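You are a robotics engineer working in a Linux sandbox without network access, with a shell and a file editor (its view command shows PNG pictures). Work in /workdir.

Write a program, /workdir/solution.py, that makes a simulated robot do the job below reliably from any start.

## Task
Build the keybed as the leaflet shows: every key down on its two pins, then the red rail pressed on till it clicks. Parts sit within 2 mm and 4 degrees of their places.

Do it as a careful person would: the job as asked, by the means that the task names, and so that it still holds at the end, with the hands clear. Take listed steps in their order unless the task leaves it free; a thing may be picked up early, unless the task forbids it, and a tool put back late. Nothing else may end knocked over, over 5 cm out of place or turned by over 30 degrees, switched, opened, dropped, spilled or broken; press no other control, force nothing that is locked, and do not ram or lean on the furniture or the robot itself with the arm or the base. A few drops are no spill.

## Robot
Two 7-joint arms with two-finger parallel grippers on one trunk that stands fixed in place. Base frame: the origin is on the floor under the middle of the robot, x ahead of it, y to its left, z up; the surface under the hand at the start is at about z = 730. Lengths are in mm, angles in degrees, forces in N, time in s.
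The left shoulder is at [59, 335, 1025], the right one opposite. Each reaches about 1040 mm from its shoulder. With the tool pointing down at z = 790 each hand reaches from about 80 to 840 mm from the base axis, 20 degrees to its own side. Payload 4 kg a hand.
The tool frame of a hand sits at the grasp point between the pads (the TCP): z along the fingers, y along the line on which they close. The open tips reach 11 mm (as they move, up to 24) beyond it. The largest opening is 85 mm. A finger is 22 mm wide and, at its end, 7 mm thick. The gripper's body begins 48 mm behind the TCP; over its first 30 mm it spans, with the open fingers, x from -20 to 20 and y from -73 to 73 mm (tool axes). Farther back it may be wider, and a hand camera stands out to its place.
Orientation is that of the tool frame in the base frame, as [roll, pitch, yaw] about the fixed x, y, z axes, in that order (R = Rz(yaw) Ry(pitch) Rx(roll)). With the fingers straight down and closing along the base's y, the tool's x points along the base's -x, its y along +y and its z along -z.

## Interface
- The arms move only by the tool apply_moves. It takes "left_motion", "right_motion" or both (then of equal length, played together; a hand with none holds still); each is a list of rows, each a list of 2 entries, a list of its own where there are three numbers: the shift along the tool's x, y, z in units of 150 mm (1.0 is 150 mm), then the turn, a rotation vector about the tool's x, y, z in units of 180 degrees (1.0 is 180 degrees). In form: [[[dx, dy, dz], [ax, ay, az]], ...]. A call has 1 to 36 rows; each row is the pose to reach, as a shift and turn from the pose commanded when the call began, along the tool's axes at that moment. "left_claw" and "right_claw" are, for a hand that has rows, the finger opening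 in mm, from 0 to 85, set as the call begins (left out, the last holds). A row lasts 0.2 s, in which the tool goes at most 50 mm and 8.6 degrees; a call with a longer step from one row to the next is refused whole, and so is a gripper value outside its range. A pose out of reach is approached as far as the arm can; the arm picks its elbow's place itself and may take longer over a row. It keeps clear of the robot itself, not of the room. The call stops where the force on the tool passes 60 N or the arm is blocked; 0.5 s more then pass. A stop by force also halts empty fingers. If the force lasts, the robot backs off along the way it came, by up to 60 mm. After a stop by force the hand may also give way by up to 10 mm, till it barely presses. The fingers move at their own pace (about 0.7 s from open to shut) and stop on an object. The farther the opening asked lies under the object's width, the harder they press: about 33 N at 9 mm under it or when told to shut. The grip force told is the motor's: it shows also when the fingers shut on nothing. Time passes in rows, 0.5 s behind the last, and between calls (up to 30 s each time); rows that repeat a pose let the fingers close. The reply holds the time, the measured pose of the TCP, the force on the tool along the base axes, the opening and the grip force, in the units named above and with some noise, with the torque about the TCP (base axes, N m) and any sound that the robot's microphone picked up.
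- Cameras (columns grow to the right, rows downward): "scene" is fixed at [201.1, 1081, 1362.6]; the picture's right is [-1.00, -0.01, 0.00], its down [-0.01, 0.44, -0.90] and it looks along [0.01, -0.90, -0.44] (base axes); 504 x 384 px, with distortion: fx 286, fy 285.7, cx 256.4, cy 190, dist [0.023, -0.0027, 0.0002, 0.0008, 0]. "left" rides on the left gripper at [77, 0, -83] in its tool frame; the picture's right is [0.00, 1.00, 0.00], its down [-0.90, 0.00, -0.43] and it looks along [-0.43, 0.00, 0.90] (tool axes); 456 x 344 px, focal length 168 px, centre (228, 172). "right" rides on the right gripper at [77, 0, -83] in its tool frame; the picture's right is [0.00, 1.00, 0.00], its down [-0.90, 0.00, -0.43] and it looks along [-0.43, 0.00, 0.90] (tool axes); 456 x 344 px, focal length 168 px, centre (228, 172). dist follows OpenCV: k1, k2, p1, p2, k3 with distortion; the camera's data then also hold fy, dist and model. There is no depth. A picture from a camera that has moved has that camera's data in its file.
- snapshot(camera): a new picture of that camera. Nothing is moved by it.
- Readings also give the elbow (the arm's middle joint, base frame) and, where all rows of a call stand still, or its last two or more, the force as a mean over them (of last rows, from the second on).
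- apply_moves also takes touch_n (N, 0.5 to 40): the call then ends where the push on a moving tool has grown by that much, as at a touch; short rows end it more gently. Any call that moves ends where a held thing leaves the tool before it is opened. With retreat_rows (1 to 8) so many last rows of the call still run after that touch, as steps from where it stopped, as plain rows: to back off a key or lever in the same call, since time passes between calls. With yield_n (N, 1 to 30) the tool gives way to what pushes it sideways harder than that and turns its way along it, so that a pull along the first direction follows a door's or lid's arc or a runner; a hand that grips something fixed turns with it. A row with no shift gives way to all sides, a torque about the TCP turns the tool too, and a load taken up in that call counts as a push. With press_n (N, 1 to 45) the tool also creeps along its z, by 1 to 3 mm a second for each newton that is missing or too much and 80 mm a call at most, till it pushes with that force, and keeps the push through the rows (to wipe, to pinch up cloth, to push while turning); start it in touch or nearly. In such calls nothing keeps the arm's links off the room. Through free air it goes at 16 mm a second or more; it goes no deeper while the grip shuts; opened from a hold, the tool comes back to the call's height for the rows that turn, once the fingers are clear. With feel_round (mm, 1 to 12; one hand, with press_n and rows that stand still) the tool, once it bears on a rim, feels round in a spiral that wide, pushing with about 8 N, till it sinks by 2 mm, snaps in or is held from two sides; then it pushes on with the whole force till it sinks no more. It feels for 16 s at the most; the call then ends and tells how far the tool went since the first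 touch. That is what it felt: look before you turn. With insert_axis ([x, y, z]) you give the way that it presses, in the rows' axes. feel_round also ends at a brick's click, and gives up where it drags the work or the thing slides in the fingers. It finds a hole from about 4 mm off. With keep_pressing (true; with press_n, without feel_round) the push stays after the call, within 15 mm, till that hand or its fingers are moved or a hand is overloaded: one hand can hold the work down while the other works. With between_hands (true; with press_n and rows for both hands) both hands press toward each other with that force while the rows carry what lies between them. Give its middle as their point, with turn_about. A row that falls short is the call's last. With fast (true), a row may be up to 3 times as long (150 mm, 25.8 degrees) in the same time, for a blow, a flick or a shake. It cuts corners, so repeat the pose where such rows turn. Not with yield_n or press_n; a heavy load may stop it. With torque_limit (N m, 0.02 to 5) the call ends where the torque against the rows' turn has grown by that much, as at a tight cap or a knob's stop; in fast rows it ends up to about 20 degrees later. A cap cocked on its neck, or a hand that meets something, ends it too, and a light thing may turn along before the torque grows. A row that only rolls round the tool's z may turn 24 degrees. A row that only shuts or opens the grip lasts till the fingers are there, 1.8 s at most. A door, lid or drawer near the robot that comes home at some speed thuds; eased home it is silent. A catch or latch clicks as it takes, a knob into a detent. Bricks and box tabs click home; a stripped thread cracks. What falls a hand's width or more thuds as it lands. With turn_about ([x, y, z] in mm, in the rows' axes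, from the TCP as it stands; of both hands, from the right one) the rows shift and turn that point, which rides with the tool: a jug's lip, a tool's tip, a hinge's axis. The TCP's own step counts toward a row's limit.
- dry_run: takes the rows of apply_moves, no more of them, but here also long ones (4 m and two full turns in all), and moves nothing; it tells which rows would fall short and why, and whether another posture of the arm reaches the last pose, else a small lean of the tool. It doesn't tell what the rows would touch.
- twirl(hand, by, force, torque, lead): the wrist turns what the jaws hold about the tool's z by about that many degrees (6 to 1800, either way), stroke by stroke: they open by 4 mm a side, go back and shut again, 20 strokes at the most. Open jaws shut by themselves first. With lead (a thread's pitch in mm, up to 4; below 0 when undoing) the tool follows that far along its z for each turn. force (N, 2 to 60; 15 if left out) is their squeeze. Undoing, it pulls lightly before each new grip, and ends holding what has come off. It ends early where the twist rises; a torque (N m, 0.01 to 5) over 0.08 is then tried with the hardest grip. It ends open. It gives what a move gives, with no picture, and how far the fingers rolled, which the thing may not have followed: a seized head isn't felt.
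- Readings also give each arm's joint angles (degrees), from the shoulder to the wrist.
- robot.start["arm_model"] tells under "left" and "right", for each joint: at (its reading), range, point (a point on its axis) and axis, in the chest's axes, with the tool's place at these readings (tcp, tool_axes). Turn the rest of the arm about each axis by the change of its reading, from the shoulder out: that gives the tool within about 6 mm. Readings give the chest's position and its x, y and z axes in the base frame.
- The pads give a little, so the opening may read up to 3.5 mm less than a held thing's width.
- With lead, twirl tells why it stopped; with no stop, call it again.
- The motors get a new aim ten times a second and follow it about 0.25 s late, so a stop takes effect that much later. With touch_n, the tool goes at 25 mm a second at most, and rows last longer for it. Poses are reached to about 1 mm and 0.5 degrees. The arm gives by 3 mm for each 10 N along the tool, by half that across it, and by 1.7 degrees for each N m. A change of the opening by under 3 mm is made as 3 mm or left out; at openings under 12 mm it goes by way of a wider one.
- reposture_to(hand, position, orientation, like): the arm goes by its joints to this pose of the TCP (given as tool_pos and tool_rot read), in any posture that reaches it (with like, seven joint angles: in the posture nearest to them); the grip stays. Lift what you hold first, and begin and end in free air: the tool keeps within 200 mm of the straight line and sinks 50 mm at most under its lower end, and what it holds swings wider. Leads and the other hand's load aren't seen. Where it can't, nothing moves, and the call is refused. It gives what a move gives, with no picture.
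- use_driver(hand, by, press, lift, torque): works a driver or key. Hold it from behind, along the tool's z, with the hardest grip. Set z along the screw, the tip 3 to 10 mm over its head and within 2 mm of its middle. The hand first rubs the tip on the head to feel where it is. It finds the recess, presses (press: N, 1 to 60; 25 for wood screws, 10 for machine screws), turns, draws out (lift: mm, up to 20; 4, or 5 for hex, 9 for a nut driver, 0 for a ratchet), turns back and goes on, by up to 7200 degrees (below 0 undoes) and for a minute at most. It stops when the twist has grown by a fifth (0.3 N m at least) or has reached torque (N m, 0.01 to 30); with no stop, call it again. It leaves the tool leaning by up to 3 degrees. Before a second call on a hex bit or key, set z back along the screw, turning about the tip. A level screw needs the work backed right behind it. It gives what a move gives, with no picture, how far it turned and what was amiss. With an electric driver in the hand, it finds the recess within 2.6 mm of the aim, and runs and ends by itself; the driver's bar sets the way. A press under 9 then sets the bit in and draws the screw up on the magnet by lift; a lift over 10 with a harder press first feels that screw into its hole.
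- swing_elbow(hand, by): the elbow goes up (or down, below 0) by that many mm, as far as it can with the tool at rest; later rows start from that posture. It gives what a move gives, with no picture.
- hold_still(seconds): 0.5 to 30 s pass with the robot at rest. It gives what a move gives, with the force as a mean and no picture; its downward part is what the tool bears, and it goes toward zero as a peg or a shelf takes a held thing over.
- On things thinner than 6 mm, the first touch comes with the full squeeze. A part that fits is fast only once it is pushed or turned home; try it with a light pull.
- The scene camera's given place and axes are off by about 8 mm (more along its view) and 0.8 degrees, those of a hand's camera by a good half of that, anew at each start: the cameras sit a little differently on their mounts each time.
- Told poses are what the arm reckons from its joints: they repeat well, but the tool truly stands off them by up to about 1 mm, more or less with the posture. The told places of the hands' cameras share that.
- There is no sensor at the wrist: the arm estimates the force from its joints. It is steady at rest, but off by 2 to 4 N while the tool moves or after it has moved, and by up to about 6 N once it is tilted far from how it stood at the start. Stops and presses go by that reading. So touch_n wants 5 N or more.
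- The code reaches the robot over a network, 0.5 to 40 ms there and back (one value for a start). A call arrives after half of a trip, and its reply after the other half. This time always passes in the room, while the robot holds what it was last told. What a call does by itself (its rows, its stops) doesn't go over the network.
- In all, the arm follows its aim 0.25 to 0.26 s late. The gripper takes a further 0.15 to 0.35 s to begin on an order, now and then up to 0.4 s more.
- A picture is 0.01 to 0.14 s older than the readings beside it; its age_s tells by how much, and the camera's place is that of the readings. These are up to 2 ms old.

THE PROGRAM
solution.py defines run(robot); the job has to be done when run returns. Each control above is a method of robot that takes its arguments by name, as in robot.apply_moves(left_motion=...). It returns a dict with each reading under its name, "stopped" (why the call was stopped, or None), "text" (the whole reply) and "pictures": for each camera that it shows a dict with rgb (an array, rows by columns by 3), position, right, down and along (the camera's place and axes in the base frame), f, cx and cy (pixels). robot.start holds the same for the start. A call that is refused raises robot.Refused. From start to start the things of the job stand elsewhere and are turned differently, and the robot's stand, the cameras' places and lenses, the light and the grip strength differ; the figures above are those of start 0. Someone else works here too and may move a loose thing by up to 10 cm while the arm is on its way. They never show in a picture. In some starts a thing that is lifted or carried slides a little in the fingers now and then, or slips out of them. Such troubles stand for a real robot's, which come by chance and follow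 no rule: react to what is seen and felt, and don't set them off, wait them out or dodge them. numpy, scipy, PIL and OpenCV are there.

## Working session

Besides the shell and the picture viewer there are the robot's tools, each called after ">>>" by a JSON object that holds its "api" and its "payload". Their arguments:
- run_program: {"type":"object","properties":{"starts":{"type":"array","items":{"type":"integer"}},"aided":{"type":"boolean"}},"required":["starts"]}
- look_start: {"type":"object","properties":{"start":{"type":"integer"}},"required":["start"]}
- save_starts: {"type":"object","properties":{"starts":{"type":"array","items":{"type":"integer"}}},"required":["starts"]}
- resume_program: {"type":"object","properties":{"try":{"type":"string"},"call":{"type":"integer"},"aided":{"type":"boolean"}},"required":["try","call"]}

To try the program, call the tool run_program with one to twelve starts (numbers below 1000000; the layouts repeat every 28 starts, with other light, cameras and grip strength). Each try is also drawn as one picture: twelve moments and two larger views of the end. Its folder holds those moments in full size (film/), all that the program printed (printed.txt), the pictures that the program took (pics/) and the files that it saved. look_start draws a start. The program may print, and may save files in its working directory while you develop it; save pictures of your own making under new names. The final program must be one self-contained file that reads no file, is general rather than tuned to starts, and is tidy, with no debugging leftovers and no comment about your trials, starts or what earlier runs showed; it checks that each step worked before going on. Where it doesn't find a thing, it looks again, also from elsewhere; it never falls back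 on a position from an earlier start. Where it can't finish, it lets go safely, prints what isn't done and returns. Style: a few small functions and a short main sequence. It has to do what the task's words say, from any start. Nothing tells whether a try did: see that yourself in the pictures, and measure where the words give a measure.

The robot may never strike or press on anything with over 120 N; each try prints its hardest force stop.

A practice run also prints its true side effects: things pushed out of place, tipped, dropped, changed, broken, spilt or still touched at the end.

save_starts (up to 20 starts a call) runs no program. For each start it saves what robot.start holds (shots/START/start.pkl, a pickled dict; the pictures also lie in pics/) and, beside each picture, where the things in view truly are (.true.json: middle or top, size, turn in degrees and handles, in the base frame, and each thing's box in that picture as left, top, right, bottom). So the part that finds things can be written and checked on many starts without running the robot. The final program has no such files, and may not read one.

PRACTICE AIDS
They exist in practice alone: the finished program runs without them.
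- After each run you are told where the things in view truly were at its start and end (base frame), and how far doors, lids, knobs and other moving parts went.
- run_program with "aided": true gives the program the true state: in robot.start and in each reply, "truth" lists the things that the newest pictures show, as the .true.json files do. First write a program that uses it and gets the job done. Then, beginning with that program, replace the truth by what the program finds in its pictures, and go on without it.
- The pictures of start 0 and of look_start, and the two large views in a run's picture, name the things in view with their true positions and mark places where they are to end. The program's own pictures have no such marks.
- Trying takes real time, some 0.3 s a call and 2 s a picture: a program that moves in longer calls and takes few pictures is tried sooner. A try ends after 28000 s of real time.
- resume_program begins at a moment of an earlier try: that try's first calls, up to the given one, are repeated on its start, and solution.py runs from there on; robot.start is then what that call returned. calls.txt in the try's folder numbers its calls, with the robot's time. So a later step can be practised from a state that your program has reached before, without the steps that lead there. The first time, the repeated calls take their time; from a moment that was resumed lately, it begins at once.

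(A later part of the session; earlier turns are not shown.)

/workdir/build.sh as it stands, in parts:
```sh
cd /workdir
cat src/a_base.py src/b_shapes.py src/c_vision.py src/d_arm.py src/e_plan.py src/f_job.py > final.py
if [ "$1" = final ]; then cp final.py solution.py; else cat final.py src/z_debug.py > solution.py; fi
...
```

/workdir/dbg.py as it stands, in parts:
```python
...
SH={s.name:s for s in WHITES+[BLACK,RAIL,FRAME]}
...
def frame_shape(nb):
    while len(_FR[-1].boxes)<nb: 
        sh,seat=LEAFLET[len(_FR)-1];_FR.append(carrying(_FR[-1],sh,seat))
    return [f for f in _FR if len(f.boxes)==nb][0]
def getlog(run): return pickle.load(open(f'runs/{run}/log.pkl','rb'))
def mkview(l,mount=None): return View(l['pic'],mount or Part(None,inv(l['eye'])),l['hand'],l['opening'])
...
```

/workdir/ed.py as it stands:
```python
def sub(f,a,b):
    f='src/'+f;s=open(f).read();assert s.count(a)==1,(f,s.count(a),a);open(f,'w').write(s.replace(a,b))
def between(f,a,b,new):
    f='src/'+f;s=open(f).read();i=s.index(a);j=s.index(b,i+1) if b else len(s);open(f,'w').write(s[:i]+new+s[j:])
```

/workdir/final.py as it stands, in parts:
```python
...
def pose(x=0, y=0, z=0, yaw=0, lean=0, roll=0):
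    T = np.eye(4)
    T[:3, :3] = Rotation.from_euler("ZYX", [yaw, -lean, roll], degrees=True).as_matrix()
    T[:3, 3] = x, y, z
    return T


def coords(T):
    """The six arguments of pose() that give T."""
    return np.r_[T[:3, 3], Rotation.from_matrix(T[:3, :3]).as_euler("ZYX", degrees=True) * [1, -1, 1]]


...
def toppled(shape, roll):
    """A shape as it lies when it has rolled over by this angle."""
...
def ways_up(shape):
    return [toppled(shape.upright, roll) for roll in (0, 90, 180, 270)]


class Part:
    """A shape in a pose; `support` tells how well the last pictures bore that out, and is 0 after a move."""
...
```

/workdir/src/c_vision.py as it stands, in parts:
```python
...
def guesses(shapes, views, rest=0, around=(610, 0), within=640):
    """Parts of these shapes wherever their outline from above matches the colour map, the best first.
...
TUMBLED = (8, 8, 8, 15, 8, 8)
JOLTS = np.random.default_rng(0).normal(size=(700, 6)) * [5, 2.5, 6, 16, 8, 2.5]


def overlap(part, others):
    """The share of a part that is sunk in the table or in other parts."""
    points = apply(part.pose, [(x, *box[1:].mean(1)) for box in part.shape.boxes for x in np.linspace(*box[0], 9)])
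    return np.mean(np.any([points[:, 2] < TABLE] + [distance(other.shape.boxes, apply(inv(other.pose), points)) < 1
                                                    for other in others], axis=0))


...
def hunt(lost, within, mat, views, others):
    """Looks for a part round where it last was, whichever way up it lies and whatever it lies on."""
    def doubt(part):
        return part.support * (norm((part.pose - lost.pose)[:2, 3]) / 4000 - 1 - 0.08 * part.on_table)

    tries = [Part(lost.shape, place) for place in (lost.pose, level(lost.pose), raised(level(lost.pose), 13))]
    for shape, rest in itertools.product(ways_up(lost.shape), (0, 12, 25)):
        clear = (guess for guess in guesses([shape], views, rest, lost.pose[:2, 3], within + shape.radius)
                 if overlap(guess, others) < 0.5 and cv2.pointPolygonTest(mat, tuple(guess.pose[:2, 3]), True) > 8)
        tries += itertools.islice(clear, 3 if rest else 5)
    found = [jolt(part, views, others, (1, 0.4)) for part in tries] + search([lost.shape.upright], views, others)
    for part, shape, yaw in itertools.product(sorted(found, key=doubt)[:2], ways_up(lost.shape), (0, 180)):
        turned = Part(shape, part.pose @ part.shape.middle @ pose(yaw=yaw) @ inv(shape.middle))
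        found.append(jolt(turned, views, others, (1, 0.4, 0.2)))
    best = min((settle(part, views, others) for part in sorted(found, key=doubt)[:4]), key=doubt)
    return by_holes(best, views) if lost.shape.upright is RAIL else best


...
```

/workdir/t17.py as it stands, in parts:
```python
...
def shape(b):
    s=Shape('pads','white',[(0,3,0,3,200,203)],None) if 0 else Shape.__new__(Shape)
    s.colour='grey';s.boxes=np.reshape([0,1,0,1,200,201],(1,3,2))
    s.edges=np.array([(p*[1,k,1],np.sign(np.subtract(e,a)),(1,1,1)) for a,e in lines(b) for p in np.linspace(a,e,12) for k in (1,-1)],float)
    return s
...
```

```bash
cd /workdir && cat src/d_arm.py src/e_plan.py
```

```text
# ---------------------------------------------------------------- moving

UPPER_ARM, FOREARM, WRIST = 421, 314, 310


class Mishap(Exception):
    """A step did not go as it should."""


class Arm:
    """Poses are the hand's: z up along the fingers, y the way they close, the camera on the side of -x.

    `hand` is the measured pose, `aim` the coordinates last commanded, `load` the held part and the grip on it."""

    def __init__(self, robot, side):
        self.robot, self.side, self.sign = robot, side, 1 if side == "left" else -1
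        self.shoulder = np.array([59, 335 * self.sign, 1025])
        self.rest = pose(330, 480 * self.sign, 980, 90 * self.sign)
        self.load, self.parked, self.clicked = None, False, False
        self.read(robot.start)
        picture, camera = robot.start["pictures"][side], pose()
        axes = np.transpose([picture["right"], picture["down"], picture["along"]])
        camera[:3, :3], camera[:3, 3] = Rotation.from_matrix(axes).as_matrix(), picture["position"]
        self.mount, self.aim = Part(None, inv(camera) @ self.hand), coords(self.hand)

    def read(self, reply):
        roll, pitch, yaw = reply[self.side + "_tool_rot"]
        self.hand = pose(*reply[self.side + "_tool_pos"], yaw, -pitch, roll) @ TOOL
        self.opening, self.stopped = reply[self.side + "_opening"], reply.get("stopped")
        self.clicked |= any(sound in str(reply.get("heard")) for sound in ("snap", "click"))

    def look(self):
        return View(self.robot.snapshot(camera=self.side)["pictures"][self.side], self.mount, self.hand, self.opening)

    def wrist(self, hand):
        """The wrist as seen from the shoulder, and how far its last joint is wound (0 to 360)."""
        wrist = hand[..., :3, 3] + WRIST * hand[..., :3, 2] - self.shoulder
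        turn = np.arctan2(hand[..., 1, 0], hand[..., 0, 0]) - np.arctan2(wrist[..., 1], wrist[..., 0])
        return wrist, (self.sign * np.degrees(turn) + 15) % 360

    def strain(self, hand):
        """0 where a pose is easy for the arm, 1 or more where it is out of reach."""
        wrist, wound = self.wrist(hand)
        span, out = norm(wrist, axis=-1), norm(wrist[..., :2], axis=-1)
        inner = np.arccos(np.clip((span ** 2 + FOREARM ** 2 - UPPER_ARM ** 2) / (2 * FOREARM * span), -1, 1))
        dip = inner - np.arcsin(wrist[..., 2] / span)
        outward = np.sum(wrist[..., :2] * hand[..., :2, 2], axis=-1) / out
        bend = np.degrees(np.arccos(np.sin(dip) * hand[..., 2, 2] - np.cos(dip) * outward))
        return np.max([(span - 660) / 60, (370 - out) / 70, (bend - 85) / 20, (30 - bend) / 15,
                       (abs(wound - 180) - 150) / 20], axis=0).clip(0)

    def follow(self, path, **options):
        """Goes through these coordinates; tells whether something stopped it."""
        self.parked = False
        path = [aim for leg in zip([self.aim, *path], path) for aim in self.line(*leg, 45)]
        for first in range(0, len(path), 22):
            aims = path[first:first + 22]
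            steps = [inv(pose(*self.aim) @ TOOL) @ pose(*aim) @ TOOL for aim in aims]
            rows = [[(step[:3, 3] / 150).tolist(), (Rotation.from_matrix(step[:3, :3]).as_rotvec() / np.pi).tolist()]
                    for step in steps]
            self.read(self.robot.apply_moves(**{self.side + "_motion": rows}, **options))
            if self.stopped:
                way = np.linspace([self.aim, *aims[:-1]], aims, 30).reshape(-1, 6)
                self.aim = way[norm(way - self.nearest(self.hand, way[len(way) // 2]), axis=1).argmin()]
                return True
            self.aim = aims[-1]
        return False

    @staticmethod
    def nearest(hand, near):
        """The coordinates of a pose, with the yaw within half a turn of the given ones."""
        goal = coords(hand)
        goal[3] = near[3] + wrap(goal[3] - near[3])
        return goal

    @staticmethod
    def line(start, end, step):
        rows = int(max(norm((end - start)[:3]) / step, norm((end - start)[3:]) / 7)) + 1
        return list(np.linspace(start, end, rows + 1)[1:])

    def move(self, hand, step=20, **options):
        """Goes straight to a pose; tells whether something stopped it."""
        path = self.line(self.aim, self.nearest(hand, self.aim), step)
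        return self.follow(path + path[-1:], **options)

    def trim(self, share):
        """In free air: lets the next move make up for this share of what the last one missed."""
        error = self.nearest(self.hand, self.aim) - self.aim
        self.aim = self.aim + share * error
        return abs(error).max()

    def push(self, force, rows, **options):
        """Pushes straight down (with a force below 0, pulls straight up), however the hand leans."""
        way = -np.sign(force) * (pose(*self.aim) @ TOOL)[2, :3]
        return self.follow([self.aim] * rows, press_n=abs(force), insert_axis=way.tolist(), **options)

    def rise(self, by):
        """Goes straight up into free air."""
        self.move(raised(pose(*self.aim), by), step=8)
        self.trim(1)

    def set_fingers(self, opening):
        self.follow([self.aim] * 2, **{self.side + "_claw": float(opening)})

    def in_reach(self, aim):
        """These coordinates, drawn toward the shoulder or away from it as far as the arm needs."""
        wrist = self.wrist(pose(*aim))[0]
        out = norm(wrist[:2])
        return aim + np.r_[wrist[:2] * (np.clip(out, 300, np.sqrt(718 ** 2 - wrist[2] ** 2)) / out - 1), 0, 0, 0, 0]

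    def travel(self, hand, height=130, step=35, fence=np.asarray):
        """Goes to a pose by way of the air over the table, turning the way that the wrist can."""
        goal, (wrist, wound) = coords(hand), self.wrist(hand)
        goal[3] = np.degrees(np.arctan2(wrist[1], wrist[0])) + self.sign * (wound - 15)
        up, over = self.aim.copy(), goal.copy()
        up[2], over[2] = max(up[2], TABLE + height), max(over[2], TABLE + height)
        across = [fence(aim) for aim in self.line(up, over, step)]
        path = (self.line(self.aim, up, 0.8 * step) + self.line(up, across[0], step) + across[1:]
                + self.line(across[-1], goal, 0.7 * step))
        if self.follow([self.in_reach(aim) for aim in path] + [goal]) or self.trim(0.5) > 6:
            raise Mishap(f"the {self.side} arm did not arrive: {self.stopped or 'it fell short'}")

    def unwind(self):
        """Goes by the joints to the resting place, with the elbow up and the wrist in the middle of its turn."""
        yaw, pitch, roll = coords(self.rest @ TOOL)[3:] * [1, -1, 1]
        try:
            self.read(self.robot.reposture_to(hand=self.side, position=self.rest[:3, 3].tolist(),
                                              orientation=[roll, pitch, yaw], like=[-36, 35, -15, 85, 10, 60, 118]))
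            self.aim = coords(self.hand)
        except self.robot.Refused:
            self.trim(1)

    def park(self):
        """Goes out of the other arm's way."""
        if not self.parked:
            try:
                self.travel(self.rest)
            except Mishap:
                self.rise(60)
            self.unwind()
        self.parked = True


# ---------------------------------------------------------------- planning

# Where the left hand takes its pictures of the table (x, y, yaw, lean); the right one mirrors it.
SURVEY = [(560, 400, 15, -10), (560, 130, 15, -10), (700, 130, 15, 5), (690, 90, 90, 0), (700, 350, 90, 0),
          (750, 400, 180, -25), (740, 130, 180, -25), (480, 260, 180, 0), (420, 400, 90, 0), (420, 110, 90, 0)]
CAMERA = np.reshape([-100, 0, -25, 25, 60, 110], (1, 3, 2))
CORNERS = np.array([corner for box in [*gripper(25), *CAMERA] for corner in itertools.product(*box)])
HOVER = 45


class Bench:
    """The arms, and what is known of the table: the frame with what sits on it, the loose parts and the mat.

    Phantoms are fallen parts that seemed to be seen, but on which the fingers shut in vain."""

    def __init__(self, robot):
        self.robot, self.arms = robot, [Arm(robot, "left"), Arm(robot, "right")]
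        self.frame, self.loose, self.phantoms, self.missing = None, [], [], [shape for shape, _ in LEAFLET]
        self.mat, self.wall, self.luck, self.mishaps = None, None, np.random.default_rng(0), 0

    @property
    def parts(self):
        return [self.frame] + self.loose

    @property
    def unseen(self):
        return list((Counter(self.missing) - Counter(part.shape.upright for part in self.loose)).elements())

    def use(self, arm):
        """Gives this arm the table to itself."""
        for other in self.arms:
            if other is not arm:
                other.park()
        return arm


def tour(bench):
    """Pictures of the whole table, from somewhat other places each time."""
    views = []
    for arm in bench.arms:
        arm.set_fingers(85)
        for x, y, yaw, lean in SURVEY + bench.luck.uniform(-1, 1, (len(SURVEY), 4)) * [15, 30, 5, 2]:
            bench.use(arm).travel(pose(x, y * arm.sign, 900, yaw * arm.sign, lean))
            views.append(arm.look())
    return views


def find_frame(bench, views):
    if not bench.frame or refine(bench.frame, views, []).support < 0.4:
        frames = search([bench.frame.shape if bench.frame else FRAME], views, [])
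        if not frames:
            raise Mishap("the frame is not to be seen")
        bench.frame = frames[0]


def find_mat(views):
    """The outline of the green mat."""
    green = colour_map(views, "green", 0)
    green = cv2.morphologyEx((green > 0.7 * np.nanpercentile(green, 95)).astype("u1"), cv2.MORPH_OPEN, np.ones((3, 3)))
    _, labels, sizes, _ = cv2.connectedComponentsWithStats(green)
    cells = np.argwhere(labels == 1 + sizes[1:, cv2.CC_STAT_AREA].argmax())
    return cv2.convexHull(np.c_[MAP_X[cells[:, 0]], MAP_Y[cells[:, 1]]].astype("f4"))


def find_strays(bench, views):
    """Looks for the loose parts that have moved, and for those that were not seen so far."""
    strays = [(part, 110 * max(bench.mishaps, 1)) for part in bench.loose
              if not (part.support and part.ready and refine(part, views, [bench.frame]).support > 0.35)]
    strays += [(Part(shape, pose(610, 0, TABLE)), 640) for shape in bench.unseen]
    bench.loose = [part for part in bench.loose if part not in dict(strays)]
    for stray, within in strays:
        part = hunt(stray, within, bench.mat, views, bench.parts + bench.phantoms * (bench.mishaps % 3 > 0))
        bench.loose += [part] * bool(part.support > 0.3)
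    whites = [part for part in bench.loose if part.ready and part.shape in WHITES]
    bench.loose = [part for part in bench.loose if part not in whites]
    bench.loose += identify(whites, [part.shape for part in whites], views, bench.parts)


def survey(bench):
    """Finds the mat, the frame, the loose parts, and how far out the hands may go: behind the mat stand leaflets."""
    views = tour(bench)
    if bench.frame:
        find_frame(bench, views)
        find_strays(bench, views)
    else:
        calibrate(views)
        find_frame(bench, views)
        bench.mat = find_mat(views)
        bench.wall = bench.mat[:, 0, 0].max() - 10
        for wanted in ([RAIL], WHITES, [BLACK] * 5):
            bench.loose += search(wanted, views, bench.parts, 0.3)
    bench.wall = max(bench.wall, *(apply(part.pose, part.shape.footprint)[:, 0].max() for part in bench.parts))


def effort(bench, arm, places, grips):
    """For each place of a part and each grip on it, how hard it is to get the hand there; 1 is too hard."""
    hands = places[:, None] @ grips
    ahead = (hands[..., 0, :3] - hands[..., 2, :3] / 2) @ CORNERS.T
    beyond = ahead.max(-1) + hands[..., 0, 3] - (hands[..., 2, 3] - TABLE) / 2 - bench.wall
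    return np.max([arm.strain(hands), arm.strain(raised(hands, HOVER)), (beyond + 5) / 25], axis=0)


def fenced(bench, points, aim):
    """The coordinates of a hand, drawn in till these points of it are clear of what stands round the mat."""
    x, y, z = apply(pose(*aim), points).T
    low, sides = y[z < z.min() + 35], bench.mat[:, 0, 1]
    back = max((x - (z - TABLE) / 2).max() - bench.wall, 0)
    return aim - [back, max(low.max() - sides.max() - 45, 0) + min(low.min() - sides.min() + 45, 0), 0, 0, 0, 0]


def crowding(bench, part, hands):
    """For each pose of the hand on a part, how near it comes to the other parts; 1 is touching."""
    boxes = np.vstack([gripper(part.shape.width + 5), CAMERA])
    points = np.vstack([apply(other.pose, other.shape.edges[::2, 0]) for other in bench.parts if other is not part]
                       + [[0, 0, 0]])
    near = cKDTree(points).query_ball_point(hands[:, :3, 3], 150)
    return np.array([1 - distance(boxes, apply(inv(hand), points[some + [-1]])).min() / 7
                     for hand, some in zip(hands, near)]).clip(0)


def price(effort):
    return effort ** 2 + 10 * (effort > 1)


def awkwardness(grips):
    """The price of leaning the hand."""
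    return 2 * (1 - grips[:, 2, 2]) + 4 * abs(grips[:, 2, 1])


def best_carry(bench, part, goals, grips, extra=0):
    """The cheapest way to bring a part to one of the goals: its price, the arm and the grip."""
    hands = part.pose @ grips
    each = price(crowding(bench, part, hands)) + awkwardness(hands) + bench.luck.random(len(grips)) * bench.mishaps / 10
    table = np.array([price(effort(bench, arm, part.pose[None], grips)) + price(effort(bench, arm, goals, grips))
                      for arm in bench.arms]) + each + extra
    arm, _, grip = np.unravel_index(table.argmin(), table.shape)
    return table.min(), bench.arms[arm], grips[grip]


def free_places(bench, part, ghosts):
    """Poses on the mat in which a part lies clear, and the price of going by way of each to its seat.

    The ghosts are places through which the frame is still to slide."""
    others, shape = [other for other in bench.parts + ghosts if other is not part], part.shape.upright
    taken = cKDTree(np.vstack([apply(other.pose, other.shape.footprint)[:, :2] for other in others]))
    spots = [(x, y) for x in range(340, 800, 25) for y in range(-500, 501, 25)
             if cv2.pointPolygonTest(bench.mat, (x, y), True) > 40]
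    places = np.array([pose(x, y, TABLE, yaw) for x, y in spots for yaw in range(0, 360, 20)])
    points = part.shape.footprint[::9, :2] @ places[:, :2, :2].transpose(0, 2, 1) + places[:, None, :2, 3]
    places = places[taken.query(points, distance_upper_bound=20)[0].min(1) > 16]
    places = bench.luck.permutation(places)[:600]
    if not len(places):
        raise Mishap("the mat has no free place")
    goal = ([bench.frame] + ghosts)[-1].pose @ next(seat for kind, seat in LEAFLET if kind is shape)
    onward = np.min([price(effort(bench, arm, places, shape.grips)) + price(effort(bench, arm, goal[None], shape.grips))
                     + awkwardness(shape.grips) for arm in bench.arms], axis=(0, 2))
    return places, onward + norm((places - part.pose)[:, :2, 3], axis=1) / 1000


def way_out(bench, part):
    """The short slide after which a crowded part is best to grip."""
    others, plans = [other for other in bench.parts if other is not part], []
    for angle in np.radians(range(0, 360, 20)):
        way = [pose(length * np.cos(angle), length * np.sin(angle)) for length in (10, 20, 32)]
        end = way[-1] @ part.pose
        plans.append((crowding(bench, part, end @ part.shape.grips[::3]).mean()
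                      + 5 * sum(overlap(Part(part.shape, shift @ part.pose), others) for shift in way)
                      + max(40 - cv2.pointPolygonTest(bench.mat, tuple(end[:2, 3]), True), 0) / 20, way[-1]))
    return min(plans, key=lambda plan: plan[0])[1]


def frame_shift(bench):
    """The least slide of the frame that brings every seat within reach, and the parts that lie in its way."""
    frame = bench.frame
    shifts = np.array([pose(-x, y) for x in range(0, 201, 10) for y in range(-100, 101, 20)])
    hardest = np.max([np.min([effort(bench, arm, shifts @ frame.pose @ seat, shape.grips) for arm in bench.arms],
                             axis=(0, 2)) for shape, seat in LEAFLET], axis=0)
    lengths = norm(shifts[:, :2, 3], axis=1)
    if hardest[lengths.argmin()] < 0.93:
        return [], []
    plans, prices = [], lengths + 1000 * (hardest - 0.7).clip(0)
    for i in prices.argsort()[:12]:
        swept = [Part(FRAME, pose(*shifts[i, :2, 3] * share) @ frame.pose) for share in (0.3, 0.65, 1)]
        blocking = [part for part in bench.loose if any(gap(part, ghost) < 5 for ghost in swept)]
        plans.append((prices[i] + 20 * len(blocking), swept, blocking))
    return min(plans, key=lambda plan: plan[0])[1:]
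```

```bash
cd /workdir && cat src/f_job.py
```

```text
# ---------------------------------------------------------------- handling

def sight(bench, arm, part):
    """Sees anew where a lying part is."""
    if arm.load:
        arm.load[0].pose = arm.hand @ inv(arm.load[1])
    if part.on_table:
        view, expected = arm.look(), level(part.pose)
        seen = max((refine(Part(part.shape, expected), [view], [p for p in bench.parts if p is not part], moves)
                    for moves in ([IN_PLACE, NEARBY] if part is bench.frame or not part.support else [IN_PLACE])),
                   key=lambda seen: seen.support - norm((seen.pose - expected)[:2, 3]) / 150)
        if seen.support < (0.25 if part.shape.colour == "black" else 0.44) - 0.02 * bench.mishaps:
            raise Mishap(f"the {part.shape.name} is not where it was")
        part.pose, part.support = seen.pose, seen.support


def take(bench, arm, part, grip):
    """Shuts the fingers on a lying part."""
    bench.use(arm).set_fingers(45)
    arm.travel(raised(part.pose @ grip, HOVER))
    sight(bench, arm, part)
    hand = part.pose @ grip
    arm.set_fingers(part.shape.width + (10 if crowding(bench, part, hand[None])[0] < 0.5 else 5))
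    arm.move(raised(hand, 28))
    arm.trim(0.7)
    if arm.move(hand, step=4, touch_n=8) and (arm.hand - hand)[2, 3] > 4:
        arm.move(raised(hand, 28), step=8)
        raise Mishap(f"the fingers came down on something at the {part.shape.name}")
    arm.set_fingers(0)
    arm.load = part, pose(*np.where([1, 0, 1, 0, 1, 0], coords(inv(part.pose) @ arm.hand), coords(grip)))
    if arm.opening < 3 and not part.on_table:
        bench.phantoms.append(Part(part.shape, part.pose))
    check_load(arm)


def holds(arm):
    return -1.5 < arm.opening - arm.load[0].shape.width < 3


def check_load(arm):
    if not holds(arm):
        raise Mishap(f"the {arm.load[0].shape.name} is not in the fingers")


def carry(bench, arm, place):
    """Carries the held part gently, just over the height of the keybed."""
    part, grip = arm.load
    points = np.vstack([CORNERS, apply(inv(grip), part.shape.footprint)])
    arm.travel(place @ grip, grip[2, 3] + 57, step=16, fence=functools.partial(fenced, bench, points))
    check_load(arm)


def let_go(arm, room):
    arm.set_fingers(arm.opening + room)
    arm.load = None
    arm.rise(28)


def put_down(bench, arm, ghosts=()):
    """Lays the held part on a free place, from which it can be carried to its seat."""
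    part, grip = arm.load
    places, prices = free_places(bench, part, list(ghosts))
    prices += price(effort(bench, arm, places, grip[None])[:, 0])
    best = prices.argsort()[:60]
    place = places[best[np.argmin(prices[best] + price(crowding(bench, part, places[best] @ grip)))]]
    carry(bench, arm, raised(place, 30))
    arm.move(raised(place @ grip, -1), step=3, touch_n=6)
    part.pose, part.support = place, 0
    let_go(arm, 10)


def hand_over(bench, giver):
    """Passes a toppled part to the other hand, which holds it a quarter turn nearer to upright."""
    (part, _), taker = giver.load, next(arm for arm in bench.arms if arm is not giver)
    shape = toppled(part.shape.upright, 90 * (part.shape.turn[2, 2] < -0.5))
    change = part.shape.turn @ inv(shape.turn)
    meeting = pose(480, 0, TABLE + 85, 90 + 90 * giver.sign * change[1, 2], roll=45 * change[1, 2])
    carry(bench, giver, meeting)
    grip = shape.grips[np.argmin(9 * awkwardness(shape.grips) + taker.strain(meeting @ change @ shape.grips)
                                 - shape.grips[:, 0, 3] / 10)]
    taker.set_fingers(shape.width + 16)
    taker.travel(meeting @ change @ grip @ pose(z=60))
    check_load(giver)
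    if taker.move(meeting @ change @ grip, step=5, touch_n=8):
        taker.move(meeting @ change @ grip @ pose(z=60))
        raise Mishap(f"the {shape.name} cannot be passed to the other hand")
    taker.set_fingers(0)
    giver.set_fingers(giver.opening + 14)
    part.shape, giver.load, taker.load = shape, None, (part, grip)
    giver.move(pose(*giver.aim) @ pose(z=60))
    check_load(taker)
    return bench.use(taker)


def touch(bench, arm, spot, turns=(0,)):
    """Sets shut fingertips lightly on a spot, best with the given arm; gives the arm that did."""
    hands = np.vstack([pose(yaw=yaw) @ grips([(0, 0)], 0) for yaw in turns])
    prices = np.array([2 * price(effort(bench, other, spot[None], hands)[0]) + 0.3 * (other is not arm)
                       for other in bench.arms])
    turn = 1 - (spot @ hands)[:, :2, 0] @ arm.hand[:2, 0]
    which, best = np.unravel_index((prices + awkwardness(hands) + 0.1 * turn).argmin(), prices.shape)
    arm, hand = bench.use(bench.arms[which]), spot @ hands[best]
    arm.set_fingers(0)
    arm.travel(raised(hand, 20), height=85)
    arm.move(raised(hand, -7), step=1.5, touch_n=6)
    return arm


def draw_out(bench, arm, part):
    """Slides a part away from what it lies against, with the fingertips on its top."""
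    shift = way_out(bench, part)
    arm = touch(bench, arm, part.pose @ part.shape.spot)
    arm.move(shift @ pose(*arm.aim), step=3, press_n=6)
    arm.rise(35)
    part.pose, part.support = shift @ part.pose, 0


def leaves_room(grips):
    """Which grips on a toppled part leave room for the other hand."""
    return (grips[..., 0, 3] < 0) & (grips[..., 0, 2] < 0.1)


def lay_aside(bench, part, ghosts=()):
    """Moves a part to a free place; a toppled one is turned on the way."""
    places, prices = free_places(bench, part, list(ghosts))
    grips, fallen = part.shape.grips, part.shape is not part.shape.upright
    if not fallen:
        grips = np.vstack([grips @ pose(z=-FINGER) @ pose(roll=roll) @ pose(z=FINGER) for roll in (0, 7, -7, 14, -14)])
    _, arm, grip = best_carry(bench, part, places, grips, prices[:, None] + 3 * (fallen & ~leaves_room(grips)))
    if crowding(bench, part, (part.pose @ grip)[None])[0] > (1 if bench.mishaps % 3 < 2 else 0.5):
        return draw_out(bench, arm, part)
    take(bench, arm, part, grip)
    put_down(bench, hand_over(bench, arm) if fallen and leaves_room(grip) else arm, ghosts)


def bring_frame_near(bench):
    """Slides the empty frame toward the robot, if some of its seats are out of reach."""
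    for _ in range(5):
        swept, blocking = frame_shift(bench)
        if not swept:
            return
        for part in blocking:
            lay_aside(bench, part, swept)
        _, arm, grip = best_carry(bench, bench.frame, swept[-1].pose[None], FRAME.grips)
        take(bench, arm, bench.frame, grip)
        goal = pose(*(swept[-1].pose - bench.frame.pose)[:2, 3]) @ pose(*arm.aim)
        if not arm.move(goal, step=4, touch_n=25):
            arm.trim(1)
            arm.move(goal, step=2, touch_n=20)
        bench.frame.pose = level(arm.hand @ inv(grip))
        let_go(arm, 10)
        arm.set_fingers(45)
        arm.rise(20)
        sight(bench, arm, bench.frame)
    raise Mishap("the frame cannot be brought within reach")


def fetch(bench, shape, seat):
    """Takes up a part of this shape in a grip that also serves at its seat; if there is none, moves the part first."""
    for bearable in (2, 2, 2, 13):
        parts, plans = [part for part in bench.loose if part.shape is shape], []
        if not parts:
            raise Mishap(f"the {shape.name} is not to be seen")
        for part in parts * (1 + (shape is RAIL)):
            part.pose = part.pose @ pose(yaw=180 * (shape is RAIL))
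            plans.append((*best_carry(bench, part, (bench.frame.pose @ seat)[None], shape.grips), part, part.pose))
        cost, arm, grip, part, part.pose = min(plans, key=lambda plan: plan[0])
        if cost < bearable:
            take(bench, arm, part, grip)
            return arm
        lay_aside(bench, part)
    raise Mishap(f"the {shape.name} cannot be brought to its seat")


def sticks(arm):
    """Pulls lightly; tells whether the held part is fast."""
    height = arm.hand[2, 3]
    arm.push(-5, 6)
    arm.trim(1)
    return arm.hand[2, 3] < height + 6


def lower(arm, hand):
    """Lowers the held part onto its pins, and feels for them where it sticks; tells whether both are well in it."""
    shape = arm.load[0].shape
    deep_enough = hand[2, 3] + (4.5 if shape is RAIL else 8.5)
    for height in (26, 21):
        if not arm.move(raised(hand, height), step=2, touch_n=8):
            arm.trim(0.7)
        check_load(arm)
    arm.move(raised(hand, shape.release), step=1.5, touch_n=6)
    for _ in range(3):
        check_load(arm)
        if arm.hand[2, 3] < deep_enough or not arm.push(8, 3, feel_round=3):
            break
        arm.trim(1)
    check_load(arm)
    return arm.hand[2, 3] < deep_enough or (shape is RAIL and sticks(arm))


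def set_on(bench, arm, seat):
    """Sets the held part on its pins and lets it go."""
    part, grip = arm.load
    carry(bench, arm, raised(bench.frame.pose @ seat, 35))
    for shift in (0, 0, 4, -4):
        sight(bench, arm, bench.frame)
        hand = bench.frame.pose @ seat @ pose(shift) @ grip
        if lower(arm, hand):
            part.pose, part.support = bench.frame.pose @ seat, 0
            let_go(arm, 5)
            return part
        arm.rise(30)
        arm.move(raised(hand, 35), step=5)
    raise Mishap(f"the {part.shape.name} does not go onto its pins")


def press(bench, arm, spot, force):
    """Presses on a spot with the shut fingertips; gives how high above the spot they stopped."""
    arm = touch(bench, arm, spot, range(0, 180, 15) if force > 20 else (0,))
    if force > 6 and fingertips(arm.hand) > spot[2, 3] - 4:
        arm.push(force, 12, yield_n=5)
    height = fingertips(arm.hand) - spot[2, 3]
    arm.rise(25 + 1.2 * force)
    return height


def press_key(bench, arm, key):
    """Presses a key lightly; tells whether it is down."""
    return any(-3 < press(bench, arm, key.pose @ key.shape.spot, force) < 2 for force in (6, 15))


def press_rail(bench, arm, rail):
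    """Presses the rail till it clicks, in the middle and then at the ends; tells whether it is down."""
    for x, force in ((0, 33), (85, 40), (-85, 40), (0, 45)):
        height = press(bench, arm, rail.pose @ RAIL.spot @ pose(x), force)
        if any(other.clicked for other in bench.arms):
            return True
    return abs(height) < 0.8


def install(bench, shape, seat):
    """Brings a part of this shape to its seat on the frame and presses it home."""
    arm = fetch(bench, shape, seat)
    part = set_on(bench, arm, seat)
    if not (press_rail if shape is RAIL else press_key)(bench, arm, part):
        raise Mishap(f"the {shape.name} is not down in its place")
    bench.loose.remove(part)
    bench.missing.remove(shape)
    bench.frame.shape = carrying(bench.frame.shape, shape, seat)


def clear_hands(bench):
    """Lays down what is held, notes where something was lost, and parks the arms."""
    for arm in sorted(bench.arms, key=lambda arm: arm.load is not None):
        if arm.load and arm.load[0] is not bench.frame:
            part, grip = arm.load
            part.pose, part.support = arm.hand @ inv(grip), 0
            if holds(arm):
                put_down(bench, arm)
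        if arm.load:
            let_go(arm, 12)
        arm.park()


def look_over(bench):
    """Surveys the table, and sets the parts that have fallen upright on it, the topmost first."""
    for _ in range(6):
        clear_hands(bench)
        survey(bench)
        fallen = [part for part in bench.loose if not part.ready]
        if fallen:
            lay_aside(bench, max(fallen, key=lambda part: (part.pose @ part.shape.middle)[2, 3]))
        elif not bench.unseen or bench.mishaps > 1:
            return
        else:
            raise Mishap(f"the {bench.unseen[0].name} is not to be seen")
    raise Mishap("not all parts lie upright")


def persist(bench, step, *details):
    """Does a step; after a mishap it looks over the table again and tries anew."""
    bench.phantoms.clear()
    for bench.mishaps in range(10):
        try:
            if bench.mishaps or not bench.frame:
                look_over(bench)
            return step(bench, *details)
        except (Mishap, bench.robot.Refused) as mishap:
            print("Trying again:", mishap)
    raise Mishap("too many mishaps")


def run(robot):
    bench = Bench(robot)
    for arm in bench.arms:
        arm.unwind()
    try:
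        persist(bench, bring_frame_near)
        for shape, seat in LEAFLET:
            persist(bench, install, shape, seat)
    except Mishap:
        print("Not done:", ", ".join(shape.name for shape in bench.missing))
    for _ in range(3):
        with contextlib.suppress(Mishap, robot.Refused):
            clear_hands(bench)
```

```bash
cd /workdir && cat src/z_debug.py | head -130; cat t36.py; cat t37.py; nproc
```

```text
# ======== DEBUG
import pickle, time, sys, traceback
LOG = []
CALLS = [0]
BENCH = []
def _log(*a):
    with open("log.txt", "a") as f:
        print(f"[{CALLS[0]}]", *a, file=f)
def _r(x, n=1):
    return np.round(np.asarray(x, float), n).tolist()
def _state(b):
    return dict(frame=b.frame and (len(b.frame.shape.boxes), b.frame.pose), missing=[s.name for s in b.missing], mat=b.mat, wall=b.wall,
                loose=[(p.shape.name, round(coords(p.shape.turn)[5]), p.pose, p.support) for p in b.loose], mounts={a.side: a.mount.pose for a in b.arms})
def look(self):
    reply = self.robot.snapshot(camera=self.side)
    pic = reply["pictures"][self.side]
    v = View(pic, self.mount, self.hand, self.opening)
    v.n = len(LOG)
    LOG.append(dict(side=self.side, hand=self.hand, eye=inv(self.mount.pose), opening=self.opening, pic=pic, truth=reply.get("truth"), call=CALLS[0], fits=[]))
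    return v
Arm.look = look
_read = Arm.read
def read(self, reply):
    self.reply = reply
    _read(self, reply)
Arm.read = read
_follow = Arm.follow
def follow(self, path, **o):
    r = _follow(self, path, **o)
    e = coords(inv(pose(*path[-1])) @ self.hand)
    _log("  follow", self.side, _r(path[-1]), o, "err", _r(e), "stop", (self.reply["stopped"] or "")[11:60], "F", self.reply[self.side + "_contact_force"], "open", self.opening, self.reply[self.side + "_joint angles"] if abs(e).max() > 2 and not self.reply["stopped"] else "")
    return r
Arm.follow = follow
_refine = refine
def refine(part, views, others, *a, **k):
    before = part.pose
    r = _refine(part, views, others, *a, **k)
    if len(views) == 1 and hasattr(views[0], "n"):
        LOG[views[0].n]["fits"].append(dict(name=part.shape.name, boxes=part.shape.boxes, before=before, pose=part.pose, support=part.support))
        _log("  refine view", views[0].n, part.shape.name, "moved", _r(coords(inv(before) @ part.pose)), "at", _r(coords(part.pose)), "support", _r(part.support, 2))
    return r
def _wrap(name, before=None, after=None):
    f = globals()[name]
    def g(*a, **k):
        t = time.process_time()
        if before:
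            _log(name, before(a))
        r = f(*a, **k)
        if after:
            _log(name, after(a, r), f"{time.process_time() - t:.0f}s")
        return r
    globals()[name] = g
_survey = survey
def survey(b):
    n, st = len(LOG), _state(b)
    try:
        _survey(b)
    finally:
        if len(LOG) > n:
            LOG[n].update(before=st, after=_state(b), count=len(LOG) - n)
        pickle.dump(LOG, open("log.pkl", "wb"))
_wrap("survey", lambda a: len(LOG), lambda a, r: "wall %.0f " % a[0].wall + " ".join(f"{p.shape.name[:2]}{_r(coords(p.pose)[[0, 1, 3]] if p.ready or p is a[0].frame else np.r_[coords(p.pose), coords(p.shape.turn)[5]], 0)}{p.support:.2f}" for p in a[0].parts))
_wrap("take", lambda a: f"{a[1].side} {a[2].shape.name} at {_r(coords(a[2].pose))} grip {_r(coords(a[3]))}")
_wrap("install", lambda a: a[1].name)
_wrap("lay_aside", lambda a: a[1].shape.name)
_wrap("put_down", lambda a: a[1].side)
_wrap("hunt", None, lambda a, r: f"{a[0].shape.name} from {_r(coords(a[0].pose), 0)} within {a[1]}: {_r(coords(r.pose), 0)} roll {coords(r.shape.turn)[5]:.0f} support {r.support:.2f}")
_wrap("draw_out", lambda a: a[2].shape.name, lambda a, r: _r(coords(a[2].pose)))
_wrap("hand_over", lambda a: a[1].side)
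_wrap("press", None, lambda a, r: f"{a[3]} N height {r:.1f}")
_wrap("frame_shift", None, lambda a, r: (_r(coords(r[0][-1].pose)) if r[0] else None, [p.shape.name for p in r[1]]))
_lower = lower
def lower(arm, hand):
    part, grip = arm.load
    move, push = arm.move, arm.push
    def where(): return _r(coords(grip @ inv(hand) @ arm.hand @ inv(grip)))
    def spy(h, **k):
        r = move(h, **k)
        if k.get("step") == 1.5:
            _log("set_on", where(), r)
        return r
    def spy2(*a, **k):
        r = push(*a, **k)
        _log("felt", where(), (arm.reply["stopped"] or "")[28:70])
        return r
    arm.move, arm.push = spy, spy2
    try:
        return _lower(arm, hand)
    finally:
        del arm.move, arm.push
_init = Mishap.__init__
def _mi(self, *a):
    _init(self, *a)
    _log("MISHAP", *a)
Mishap.__init__ = _mi
class _Robot:
    def __init__(self, robot):
        self._r = robot
    def __getattr__(self, n):
        v = getattr(self._r, n)
        if n in ("apply_moves", "snapshot", "reposture_to", "hold_still", "swing_elbow", "dry_run"):
            def g(**k):
                CALLS[0] += 1
                r = v(**k)
                snd = [l for l in r["text"].split("\n") if "heard" in l or "click" in l or "thud" in l]
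                if snd:
                    _log("SOUND", snd, r.get("heard"))
                return r
            return g
        return v
_Bench = Bench
def Bench(robot):
    BENCH.append(_Bench(robot))
    return BENCH[0]
_run = run
def run(robot):
    try:
        _run(_Robot(robot))
    except Exception:
        _log(traceback.format_exc())
        print(traceback.format_exc()[-400:])
        a = BENCH[0].arms[int(BENCH[0].frame.pose[1, 3] < 0)]
        a.travel(pose(*(BENCH[0].frame.pose[:2, 3] - [20, 0]), 870, 0, 10)); a.look(); a.park()
    pickle.dump(LOG, open("log.pkl", "wb"))
import re,glob,sys,numpy as np,collections
S=collections.defaultdict(list)
for f in sorted(glob.glob('runs/01[2-9]_*/log.txt')+glob.glob('runs/02*/log.txt')):
    cur=None;g=None
    for l in open(f):
        m=re.match(r'\[\d+\] install (.*)',l)
        if m: cur=m.group(1)
        m=re.match(r'\[(\d+)\] take (\w+) (.*) at (\[.*\]) grip (\[.*\])',l)
        if m: g=eval(m.group(5))
        m=re.match(r'\[(\d+)\] set_on (\[.*\]) (\w+)',l)
        if m:
            r=eval(m.group(2));k=cur if cur in('rail','black key') else 'white'
            S[k].append((f.split('/')[1],int(m.group(1)),r,g,m.group(3)))
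        m=re.match(r'\[(\d+)\] press (\d+) N height (\S+)',l)
        if m and cur=='rail': S['rail'][-1]+=(f'P{m.group(2)}:{m.group(3)}',)
for k in('white','black key'):
    z=np.array([s[2][2] for s in S[k]]);print(k,len(z),np.histogram(z,np.arange(0,24,1))[0])
for s in S['rail']: print(s[0],s[1],s[2][:3],s[2][4],'grip',s[3][0],s[3][3],s[3][4],*s[4:])
from t24 import *
sh,seat=LEAFLET[-1];allg=sh.grips;cen=allg[:26]
for s in range(28):
    b=bench_of(s);out=[]
    for g in (allg,cen):
        sh.grips=g;sw,bl=frame_shift(b);f=sw[-1].pose if sw else b.frame.pose
        E=np.array([effort(b,a,(f@seat)[None],g)[0] for a in b.arms]);c=price(E)+awkwardness(g);i=np.unravel_index(c.argmin(),c.shape)
        out.append((sw and (f-b.frame.pose)[:2,3].round().tolist(),len(bl),round(float(E[i]),2),coords(g[i[1]])[[0,4]].round().tolist()))
    print(s,coords(b.frame.pose)[[0,1,3]].round().tolist(),*out,flush=True)
2
```

```bash
cd /workdir && cp -r src old/src7 && python - <<'E'
from ed import *
sub('c_vision.py','''JOLTS = np.random.default_rng(0).normal(size=(700, 6)) * [5, 2.5, 6, 16, 8, 2.5]
''','''JOLTS = np.random.default_rng(0).normal(size=(700, 6)) * [5, 2.5, 6, 16, 8, 2.5]
# Where a fallen part may lie: its height over the table, from and to how far inside the mat, and the guesses to try.
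HAUNTS = [(0, 8, 999, 5), (12, 8, 999, 3), (25, 8, 999, 3), (0, -80, 8, 2)]
''')
sub('c_vision.py','''    for shape, rest in itertools.product(ways_up(lost.shape), (0, 12, 25)):
        clear = (guess for guess in guesses([shape], views, rest, lost.pose[:2, 3], within + shape.radius)
                 if overlap(guess, others) < 0.5 and cv2.pointPolygonTest(mat, tuple(guess.pose[:2, 3]), True) > 8)
        tries += itertools.islice(clear, 3 if rest else 5)
''','''    for shape, (rest, least, most, count) in itertools.product(ways_up(lost.shape), HAUNTS):
        clear = (guess for guess in guesses([shape], views, rest, lost.pose[:2, 3], within + shape.radius)
                 if least < cv2.pointPolygonTest(mat, tuple(guess.pose[:2, 3]), True) <= most
                 and overlap(guess, others) < 0.5)
        tries += itertools.islice(clear, count)
''')
E
cat > t38.py <<'E'
from dbg import *
import time
run=sys.argv[1]
L=getlog(run);S=[i for i,l in enumerate(L) if 'after' in l];print(S)
def parts_of(st):
    fr=Part(frame_shape(st['frame'][0]),st['frame'][1])
    lo=[Part(toppled(SH[q[0]],q[1]%360),q[2]) for q in st['loose']]
    for p,q in zip(lo,st['loose']): p.support=q[3]
    return fr,lo
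for i in [S[int(k)] for k in sys.argv[2:]]:
    V=[mkview(l) for l in L[i:i+20]]
    fr,lo=parts_of(L[i]['before'])
    strays=[p for p in lo if not(p.support and p.ready)]
    for s in strays:
        t=time.time()
        r=hunt(s,110*S.index(i),L[i]['before']['mat'],V,[fr]+[p for p in lo if p not in strays])
        print(i,s.shape.name,coords(s.pose).round(),'->',coords(r.pose).round(),coords(r.shape.turn)[5].round(),round(r.support,2),round(time.time()-t),flush=True)
E
grep -n "hunt\|MISHAP" runs/032_start334/log.txt; (python t38.py 032_start334 1 2 > a0.txt & python t38.py 032_start334 3 4 > a1.txt; wait); cat a0.txt a1.txt
```

```text
296:[277] MISHAP the right arm did not arrive: stopped in row 7 (right hand): the held thing left the tool; the commanded pose is now the measured one
324:[326] hunt black key from [438.0, 212.0, 787.0, -25.0, 0.0, 0.0] within 110: [460.0, 212.0, 727.0, 180.0, 0.0, -43.0] roll 180 support 0.37 31s
335:[334] MISHAP the fingers came down on something at the black key
361:[380] hunt black key from [460.0, 212.0, 727.0, 180.0, 0.0, -43.0] within 220: [456.0, 212.0, 727.0, -180.0, 0.0, -45.0] roll 180 support 0.34 42s
371:[386] MISHAP the fingers came down on something at the black key
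397:[433] hunt black key from [456.0, 212.0, 727.0, -180.0, 0.0, -45.0] within 330: [377.0, 320.0, 730.0, 90.0, 0.0, 0.0] roll 0 support 0.30 59s
408:[440] MISHAP the black key is not in the fingers
436:[489] hunt black key from [375.0, 321.0, 730.0, 90.0, 0.0, 0.0] within 440: [409.0, 243.0, 730.0, -51.0, 0.0, -0.0] roll 90 support 0.50 57s
486:[557] hunt black key from [440.0, 150.0, 730.0, 80.0, -0.0, 0.0] within 440: [440.0, 150.0, 730.0, 80.0, 0.0, -0.0] roll 0 support 0.51 58s
[0, 43, 63, 83, 104, 125]
43 black key [438. 212. 787. -25.   0.   0.] -> [409. 243. 730. -51.   0.  -0.] 90.0 0.52 36
63 black key [460. 212. 727. 180.   0. -43.] -> [409. 243. 730. -51.   0.  -0.] 90.0 0.47 48
[0, 43, 63, 83, 104, 125]
83 black key [ 456.  212.  727. -180.    0.  -45.] -> [409. 243. 730. -51.   0.  -0.] 90.0 0.5 69
104 black key [375. 321. 730.  90.   0.   0.] -> [409. 243. 730. -51.   0.  -0.] 90.0 0.5 68
```

```bash
cd /workdir && grep -c "hunt" runs/0[2-3]*/log.txt | grep -v ":0"; cat cases.py; ls cases | head -50
```

```text
runs/024_start59/log.txt:3
runs/024_start76/log.txt:2
runs/024_start97/log.txt:1
runs/025_start101/log.txt:1
runs/025_start102/log.txt:1
runs/025_start107/log.txt:2
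runs/025_start109/log.txt:1
runs/025_start111/log.txt:3
runs/025_start84/log.txt:2
runs/025_start88/log.txt:1
runs/025_start93/log.txt:1
runs/025_start94/log.txt:2
runs/027_start283/log.txt:1
runs/031_start283/log.txt:3
runs/032_start308/log.txt:3
runs/032_start311/log.txt:1
runs/032_start317/log.txt:2
runs/032_start322/log.txt:1
runs/032_start334/log.txt:5
from dbg import *
def tname(n): return {'rail':'key rail','black key':'black piano key','C3 key':'low c piano key','C4 key':'high c piano key'}.get(n,n[0].lower()+' piano key')
def things(L,n):
    T={}
    for x in L[n:n+20]:
        for t in x['truth']:
            if 'piano' in t['name'] or 'rail' in t['name']: T[(t['name'],tuple(t['centre']))]=t
    return list(T.values())
def collect(runs):
    C=[]
    for run in runs:
        L=getlog(run);prev=None
        for n,x in enumerate(L):
            if 'before' not in x: continue
            T=things(L,n)
            lost=[(nm,p) for nm,_,p,_ in x['before']['loose'] if p[2,3]>735]
            if lost and prev:
                nm,p=lost[0]
                c=[t for t in T if t['name']==tname(nm) and not any(q['name']==t['name'] and norm(np.subtract(q['centre'],t['centre']))<1.5 for q in prev)]
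                if c:
                    t=min(c,key=lambda t:norm(np.subtract(t['centre'][:2],p[:2,3])))
                    C.append(dict(run=run,n=n,name=nm,last=p,t=t,all=T,before=x['before'],after=x['after'],views=[{k:l[k] for k in('side','hand','eye','opening','pic')} for l in L[n:n+20]]))
            prev=T
    return C
if __name__=='__main__':
    C=collect([r[5:] for r in sorted(glob.glob('runs/014_*'))]+['013_start9','013_start14'])
    os.makedirs('cases',exist_ok=True)
    for i,c in enumerate(C):
        pickle.dump(c,open(f'cases/{i:02d}.pkl','wb'));t=c['t']
        print(i,c['run'][9:],c['name'][:2],[int(v) for v in t['centre']],'tilt',t['tilt'],'z',[int(v-730) for v in t['foot_top_z']],'d',int(norm(np.subtract(t['centre'][:2],c['last'][:2,3]))),end=' | ' if i%2==0 else '\n')
    print();print(C[0]['t'])
00.pkl
01.pkl
02.pkl
03.pkl
04.pkl
05.pkl
06.pkl
07.pkl
08.pkl
09.pkl
10.pkl
11.pkl
12.pkl
13.pkl
14.pkl
15.pkl
16.pkl
17.pkl
18.pkl
19.pkl
20.pkl
21.pkl
22.pkl
23.pkl
24.pkl
25.pkl
26.pkl
27.pkl
28.pkl
29.pkl
30.pkl
31.pkl
32.pkl
33.pkl
34.pkl
35.pkl
36.pkl
37.pkl
38.pkl
39.pkl
40.pkl
41.pkl
42.pkl
43.pkl
44.pkl
45.pkl
46.pkl
47.pkl
48.pkl
49.pkl
```

```bash
cd /workdir && grep -l "cases/" t*.py cs.py; cat cs.py; ls cases | wc -l; cat > t39.py <<'E'
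from dbg import *
import time
def parts_of(st):
    fr=Part(frame_shape(st['frame'][0]),st['frame'][1])
    lo=[Part(toppled(SH[q[0]],q[1]%360),q[2]) for q in st['loose']]
    for p,q in zip(lo,st['loose']): p.support=q[3]
    return fr,lo
for run in sys.argv[1:]:
    L=getlog(run);S=[i for i,l in enumerate(L) if 'after' in l]
    for i in S[1:]:
        V=[mkview(l) for l in L[i:i+20]]
        fr,lo=parts_of(L[i]['before']);fa,la=parts_of(L[i]['after'])
        strays=[p for p in lo if not(p.support and p.ready)]
        for s in strays:
            r=hunt(s,110,L[i]['before']['mat'],V,[fa]+[p for p in lo if p not in strays])
            a=min((p for p in la if p.shape.upright is s.shape.upright),key=lambda p:norm((p.pose@p.shape.middle-r.pose@r.shape.middle)[:3,3]),default=None)
            d=a and norm((a.pose@a.shape.middle-r.pose@r.shape.middle)[:3,3])
            print(run,i,s.shape.name,'new',coords(r.pose).round().tolist(),coords(r.shape.turn)[5].round(),round(r.support,2),'| d',a and round(d,1),a and round(a.support,2),flush=True)
E
(timeout 560 python t39.py 024_start59 024_start76 024_start97 025_start101 025_start102 025_start107 025_start109 025_start88  > a0.txt 2>&1 & timeout 560 python t39.py 032_start308 032_start311 032_start317 032_start322 025_start111 025_start84 025_start93 > a1.txt 2>&1; wait); cat a0.txt a1.txt
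```

```text
t25.py
t27.py
cs.py
from dbg import *
def getcase(i):
    c=pickle.load(open(f'cases/{i:02d}.pkl','rb'));M={k:Part(None,p) for k,p in c['after']['mounts'].items()}
    c['V']=[mkview(l,M[l['side']]) for l in c['views']];return c
def closeup(c,centre,parts=(),rank=0,size=250,others=()):
    ok=[]
    for v in c['V']:
        s=apply(inv(v.camera),np.array([centre])+[[0,0,0],[40,40,0],[-40,40,0],[40,-40,0],[-40,-40,0]]);uv,sh=v.project(s)
        ok.append((norm(s[0])+100*(~sh).sum(),v,uv[0],s[0,2]))
    _,v,uv,d=sorted(ok,key=lambda x:x[0])[rank];k=size/(2*90*v.f/d)
    A=np.array([[k,0,size/2-k*uv[0]],[0,k,size/2-k*uv[1]]]);im=cv2.warpAffine(np.clip(v.picture['rgb']*1.2,0,255).astype('u1')[...,::-1].copy(),A,(size,size),flags=cv2.INTER_CUBIC)
    for p in parts:
        for q in outline(v,p,others)[2]: cv2.circle(im,tuple(((A@[*q,1])*16).astype(int).tolist()),10,(255,0,255),-1,cv2.LINE_AA,4)
    return im
if 0 and __name__=='__main__':
    ims=[]
    for i in map(int,sys.argv[1:]):
        c=getcase(i);im=closeup(c,c['t']['centre']);cv2.putText(im,f"{i} {c['name']}",(3,14),0,.5,(0,255,255),1);ims.append(im)
    mont(ims,'v/a.png',5)
def centre(p):
    b=p.shape.upright.boxes;return apply(p.pose@p.shape.turn,(b[:,:,0].min(0)+b[:,:,1].max(0))/2)
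def judge(p,t):
    T=p.pose@p.shape.turn;tilt=np.degrees(np.arccos(np.clip(T[2,2],-1,1)))
    z=apply(p.pose,[c for b in p.shape.boxes for c in itertools.product(*b)])[:,2]
    return norm(centre(p)-t['centre']),abs(tilt-t['tilt']),abs(z.max()-t['foot_top_z'][1])
def setup(c):
    a=c['after'];t=c['t']
    O=[Part(frame_shape(a['frame'][0]),a['frame'][1])]+[Part(toppled(SH[n],r%360),p) for n,r,p,_ in a['loose']]
    from cases import tname
    O=[o for o in O if o.shape.name=='frame' or any(tname(o.shape.name)==q['name'] and q is not t and q['centre']!=t['centre'] and norm(centre(o)-q['centre'])<3 and q['tilt']<5 for q in c['all'])]
    unknown=[q for q in c['all'] if q['centre']!=t['centre'] and not any(norm(centre(o)-q['centre'])<3 for o in O[1:])]
    return Part(SH[c['name']],c['last']),O,unknown
100
024_start59 68 black key new [769.0, 182.0, 730.0, 48.0, 0.0, 0.0] -90.0 0.54 | d 0.0 0.54
024_start59 89 black key new [563.0, 125.0, 730.0, -180.0, 0.0, -0.0] 0.0 0.6 | d 0.0 0.6
024_start76 49 rail new [741.0, -206.0, 750.0, 88.0, 10.0, -1.0] 0.0 0.59 | d 0.0 0.59
024_start76 69 rail new [714.0, -250.0, 730.0, 140.0, -0.0, 0.0] 0.0 0.58 | d 0.5 0.52
025_start101 43 black key new [359.0, -106.0, 730.0, -83.0, 0.0, -0.0] 0.0 0.4 | d 0.0 0.4
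025_start102 27 E key new [552.0, -69.0, 730.0, -10.0, -0.0, -0.0] 0.0 0.64 | d 0.1 0.65
025_start107 44 black key new [541.0, -25.0, 730.0, -80.0, 0.0, -0.0] 0.0 0.44 | d 0.0 0.44
025_start107 67 black key new [690.0, 73.0, 730.0, -179.0, -0.0, -0.0] 0.0 0.43 | d 0.0 0.43
025_start109 27 F key new [461.0, -156.0, 730.0, 25.0, 0.0, -0.0] 0.0 0.71 | d 0.0 0.72
032_start308 43 black key new [541.0, 251.0, 730.0, 41.0, -0.0, 0.0] 0.0 0.49 | d 0.0 0.49
032_start308 64 black key new [521.0, 232.0, 730.0, 44.0, -0.0, 0.0] 0.0 0.43 | d 0.0 0.43
032_start308 89 black key new [541.0, -50.0, 730.0, 80.0, -0.0, 0.0] 0.0 0.5 | d 0.0 0.5
032_start311 39 black key new [495.0, 255.0, 730.0, 121.0, -0.0, 0.0] 0.0 0.59 | d 0.0 0.59
032_start317 32 B key new [541.0, -225.0, 730.0, -40.0, 0.0, -0.0] 0.0 0.71 | d 0.0 0.71
032_start322 47 rail new [629.0, -350.0, 730.0, 174.0, 0.0, 0.0] 0.0 0.65 | d 0.0 0.65
025_start111 49 black key new [588.0, 105.0, 730.0, 63.0, 0.0, -0.0] -90.0 0.47 | d 0.0 0.47
025_start111 70 black key new [589.0, 101.0, 730.0, -120.0, -0.0, -0.0] 0.0 0.45 | d 0.0 0.45
025_start111 91 black key new [589.0, 105.0, 730.0, -123.0, 0.0, -0.0] 0.0 0.46 | d 0.0 0.46
025_start84 35 C4 key new [502.0, 153.0, 730.0, -9.0, 0.0, 0.0] 0.0 0.71 | d 0.1 0.72
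025_start84 64 black key new [483.0, 346.0, 730.0, 57.0, 0.0, 0.0] 0.0 0.59 | d 0.0 0.59
025_start93 38 C4 key new [748.0, 227.0, 730.0, 13.0, 0.0, 0.0] 0.0 0.65 | d 0.0 0.65
```

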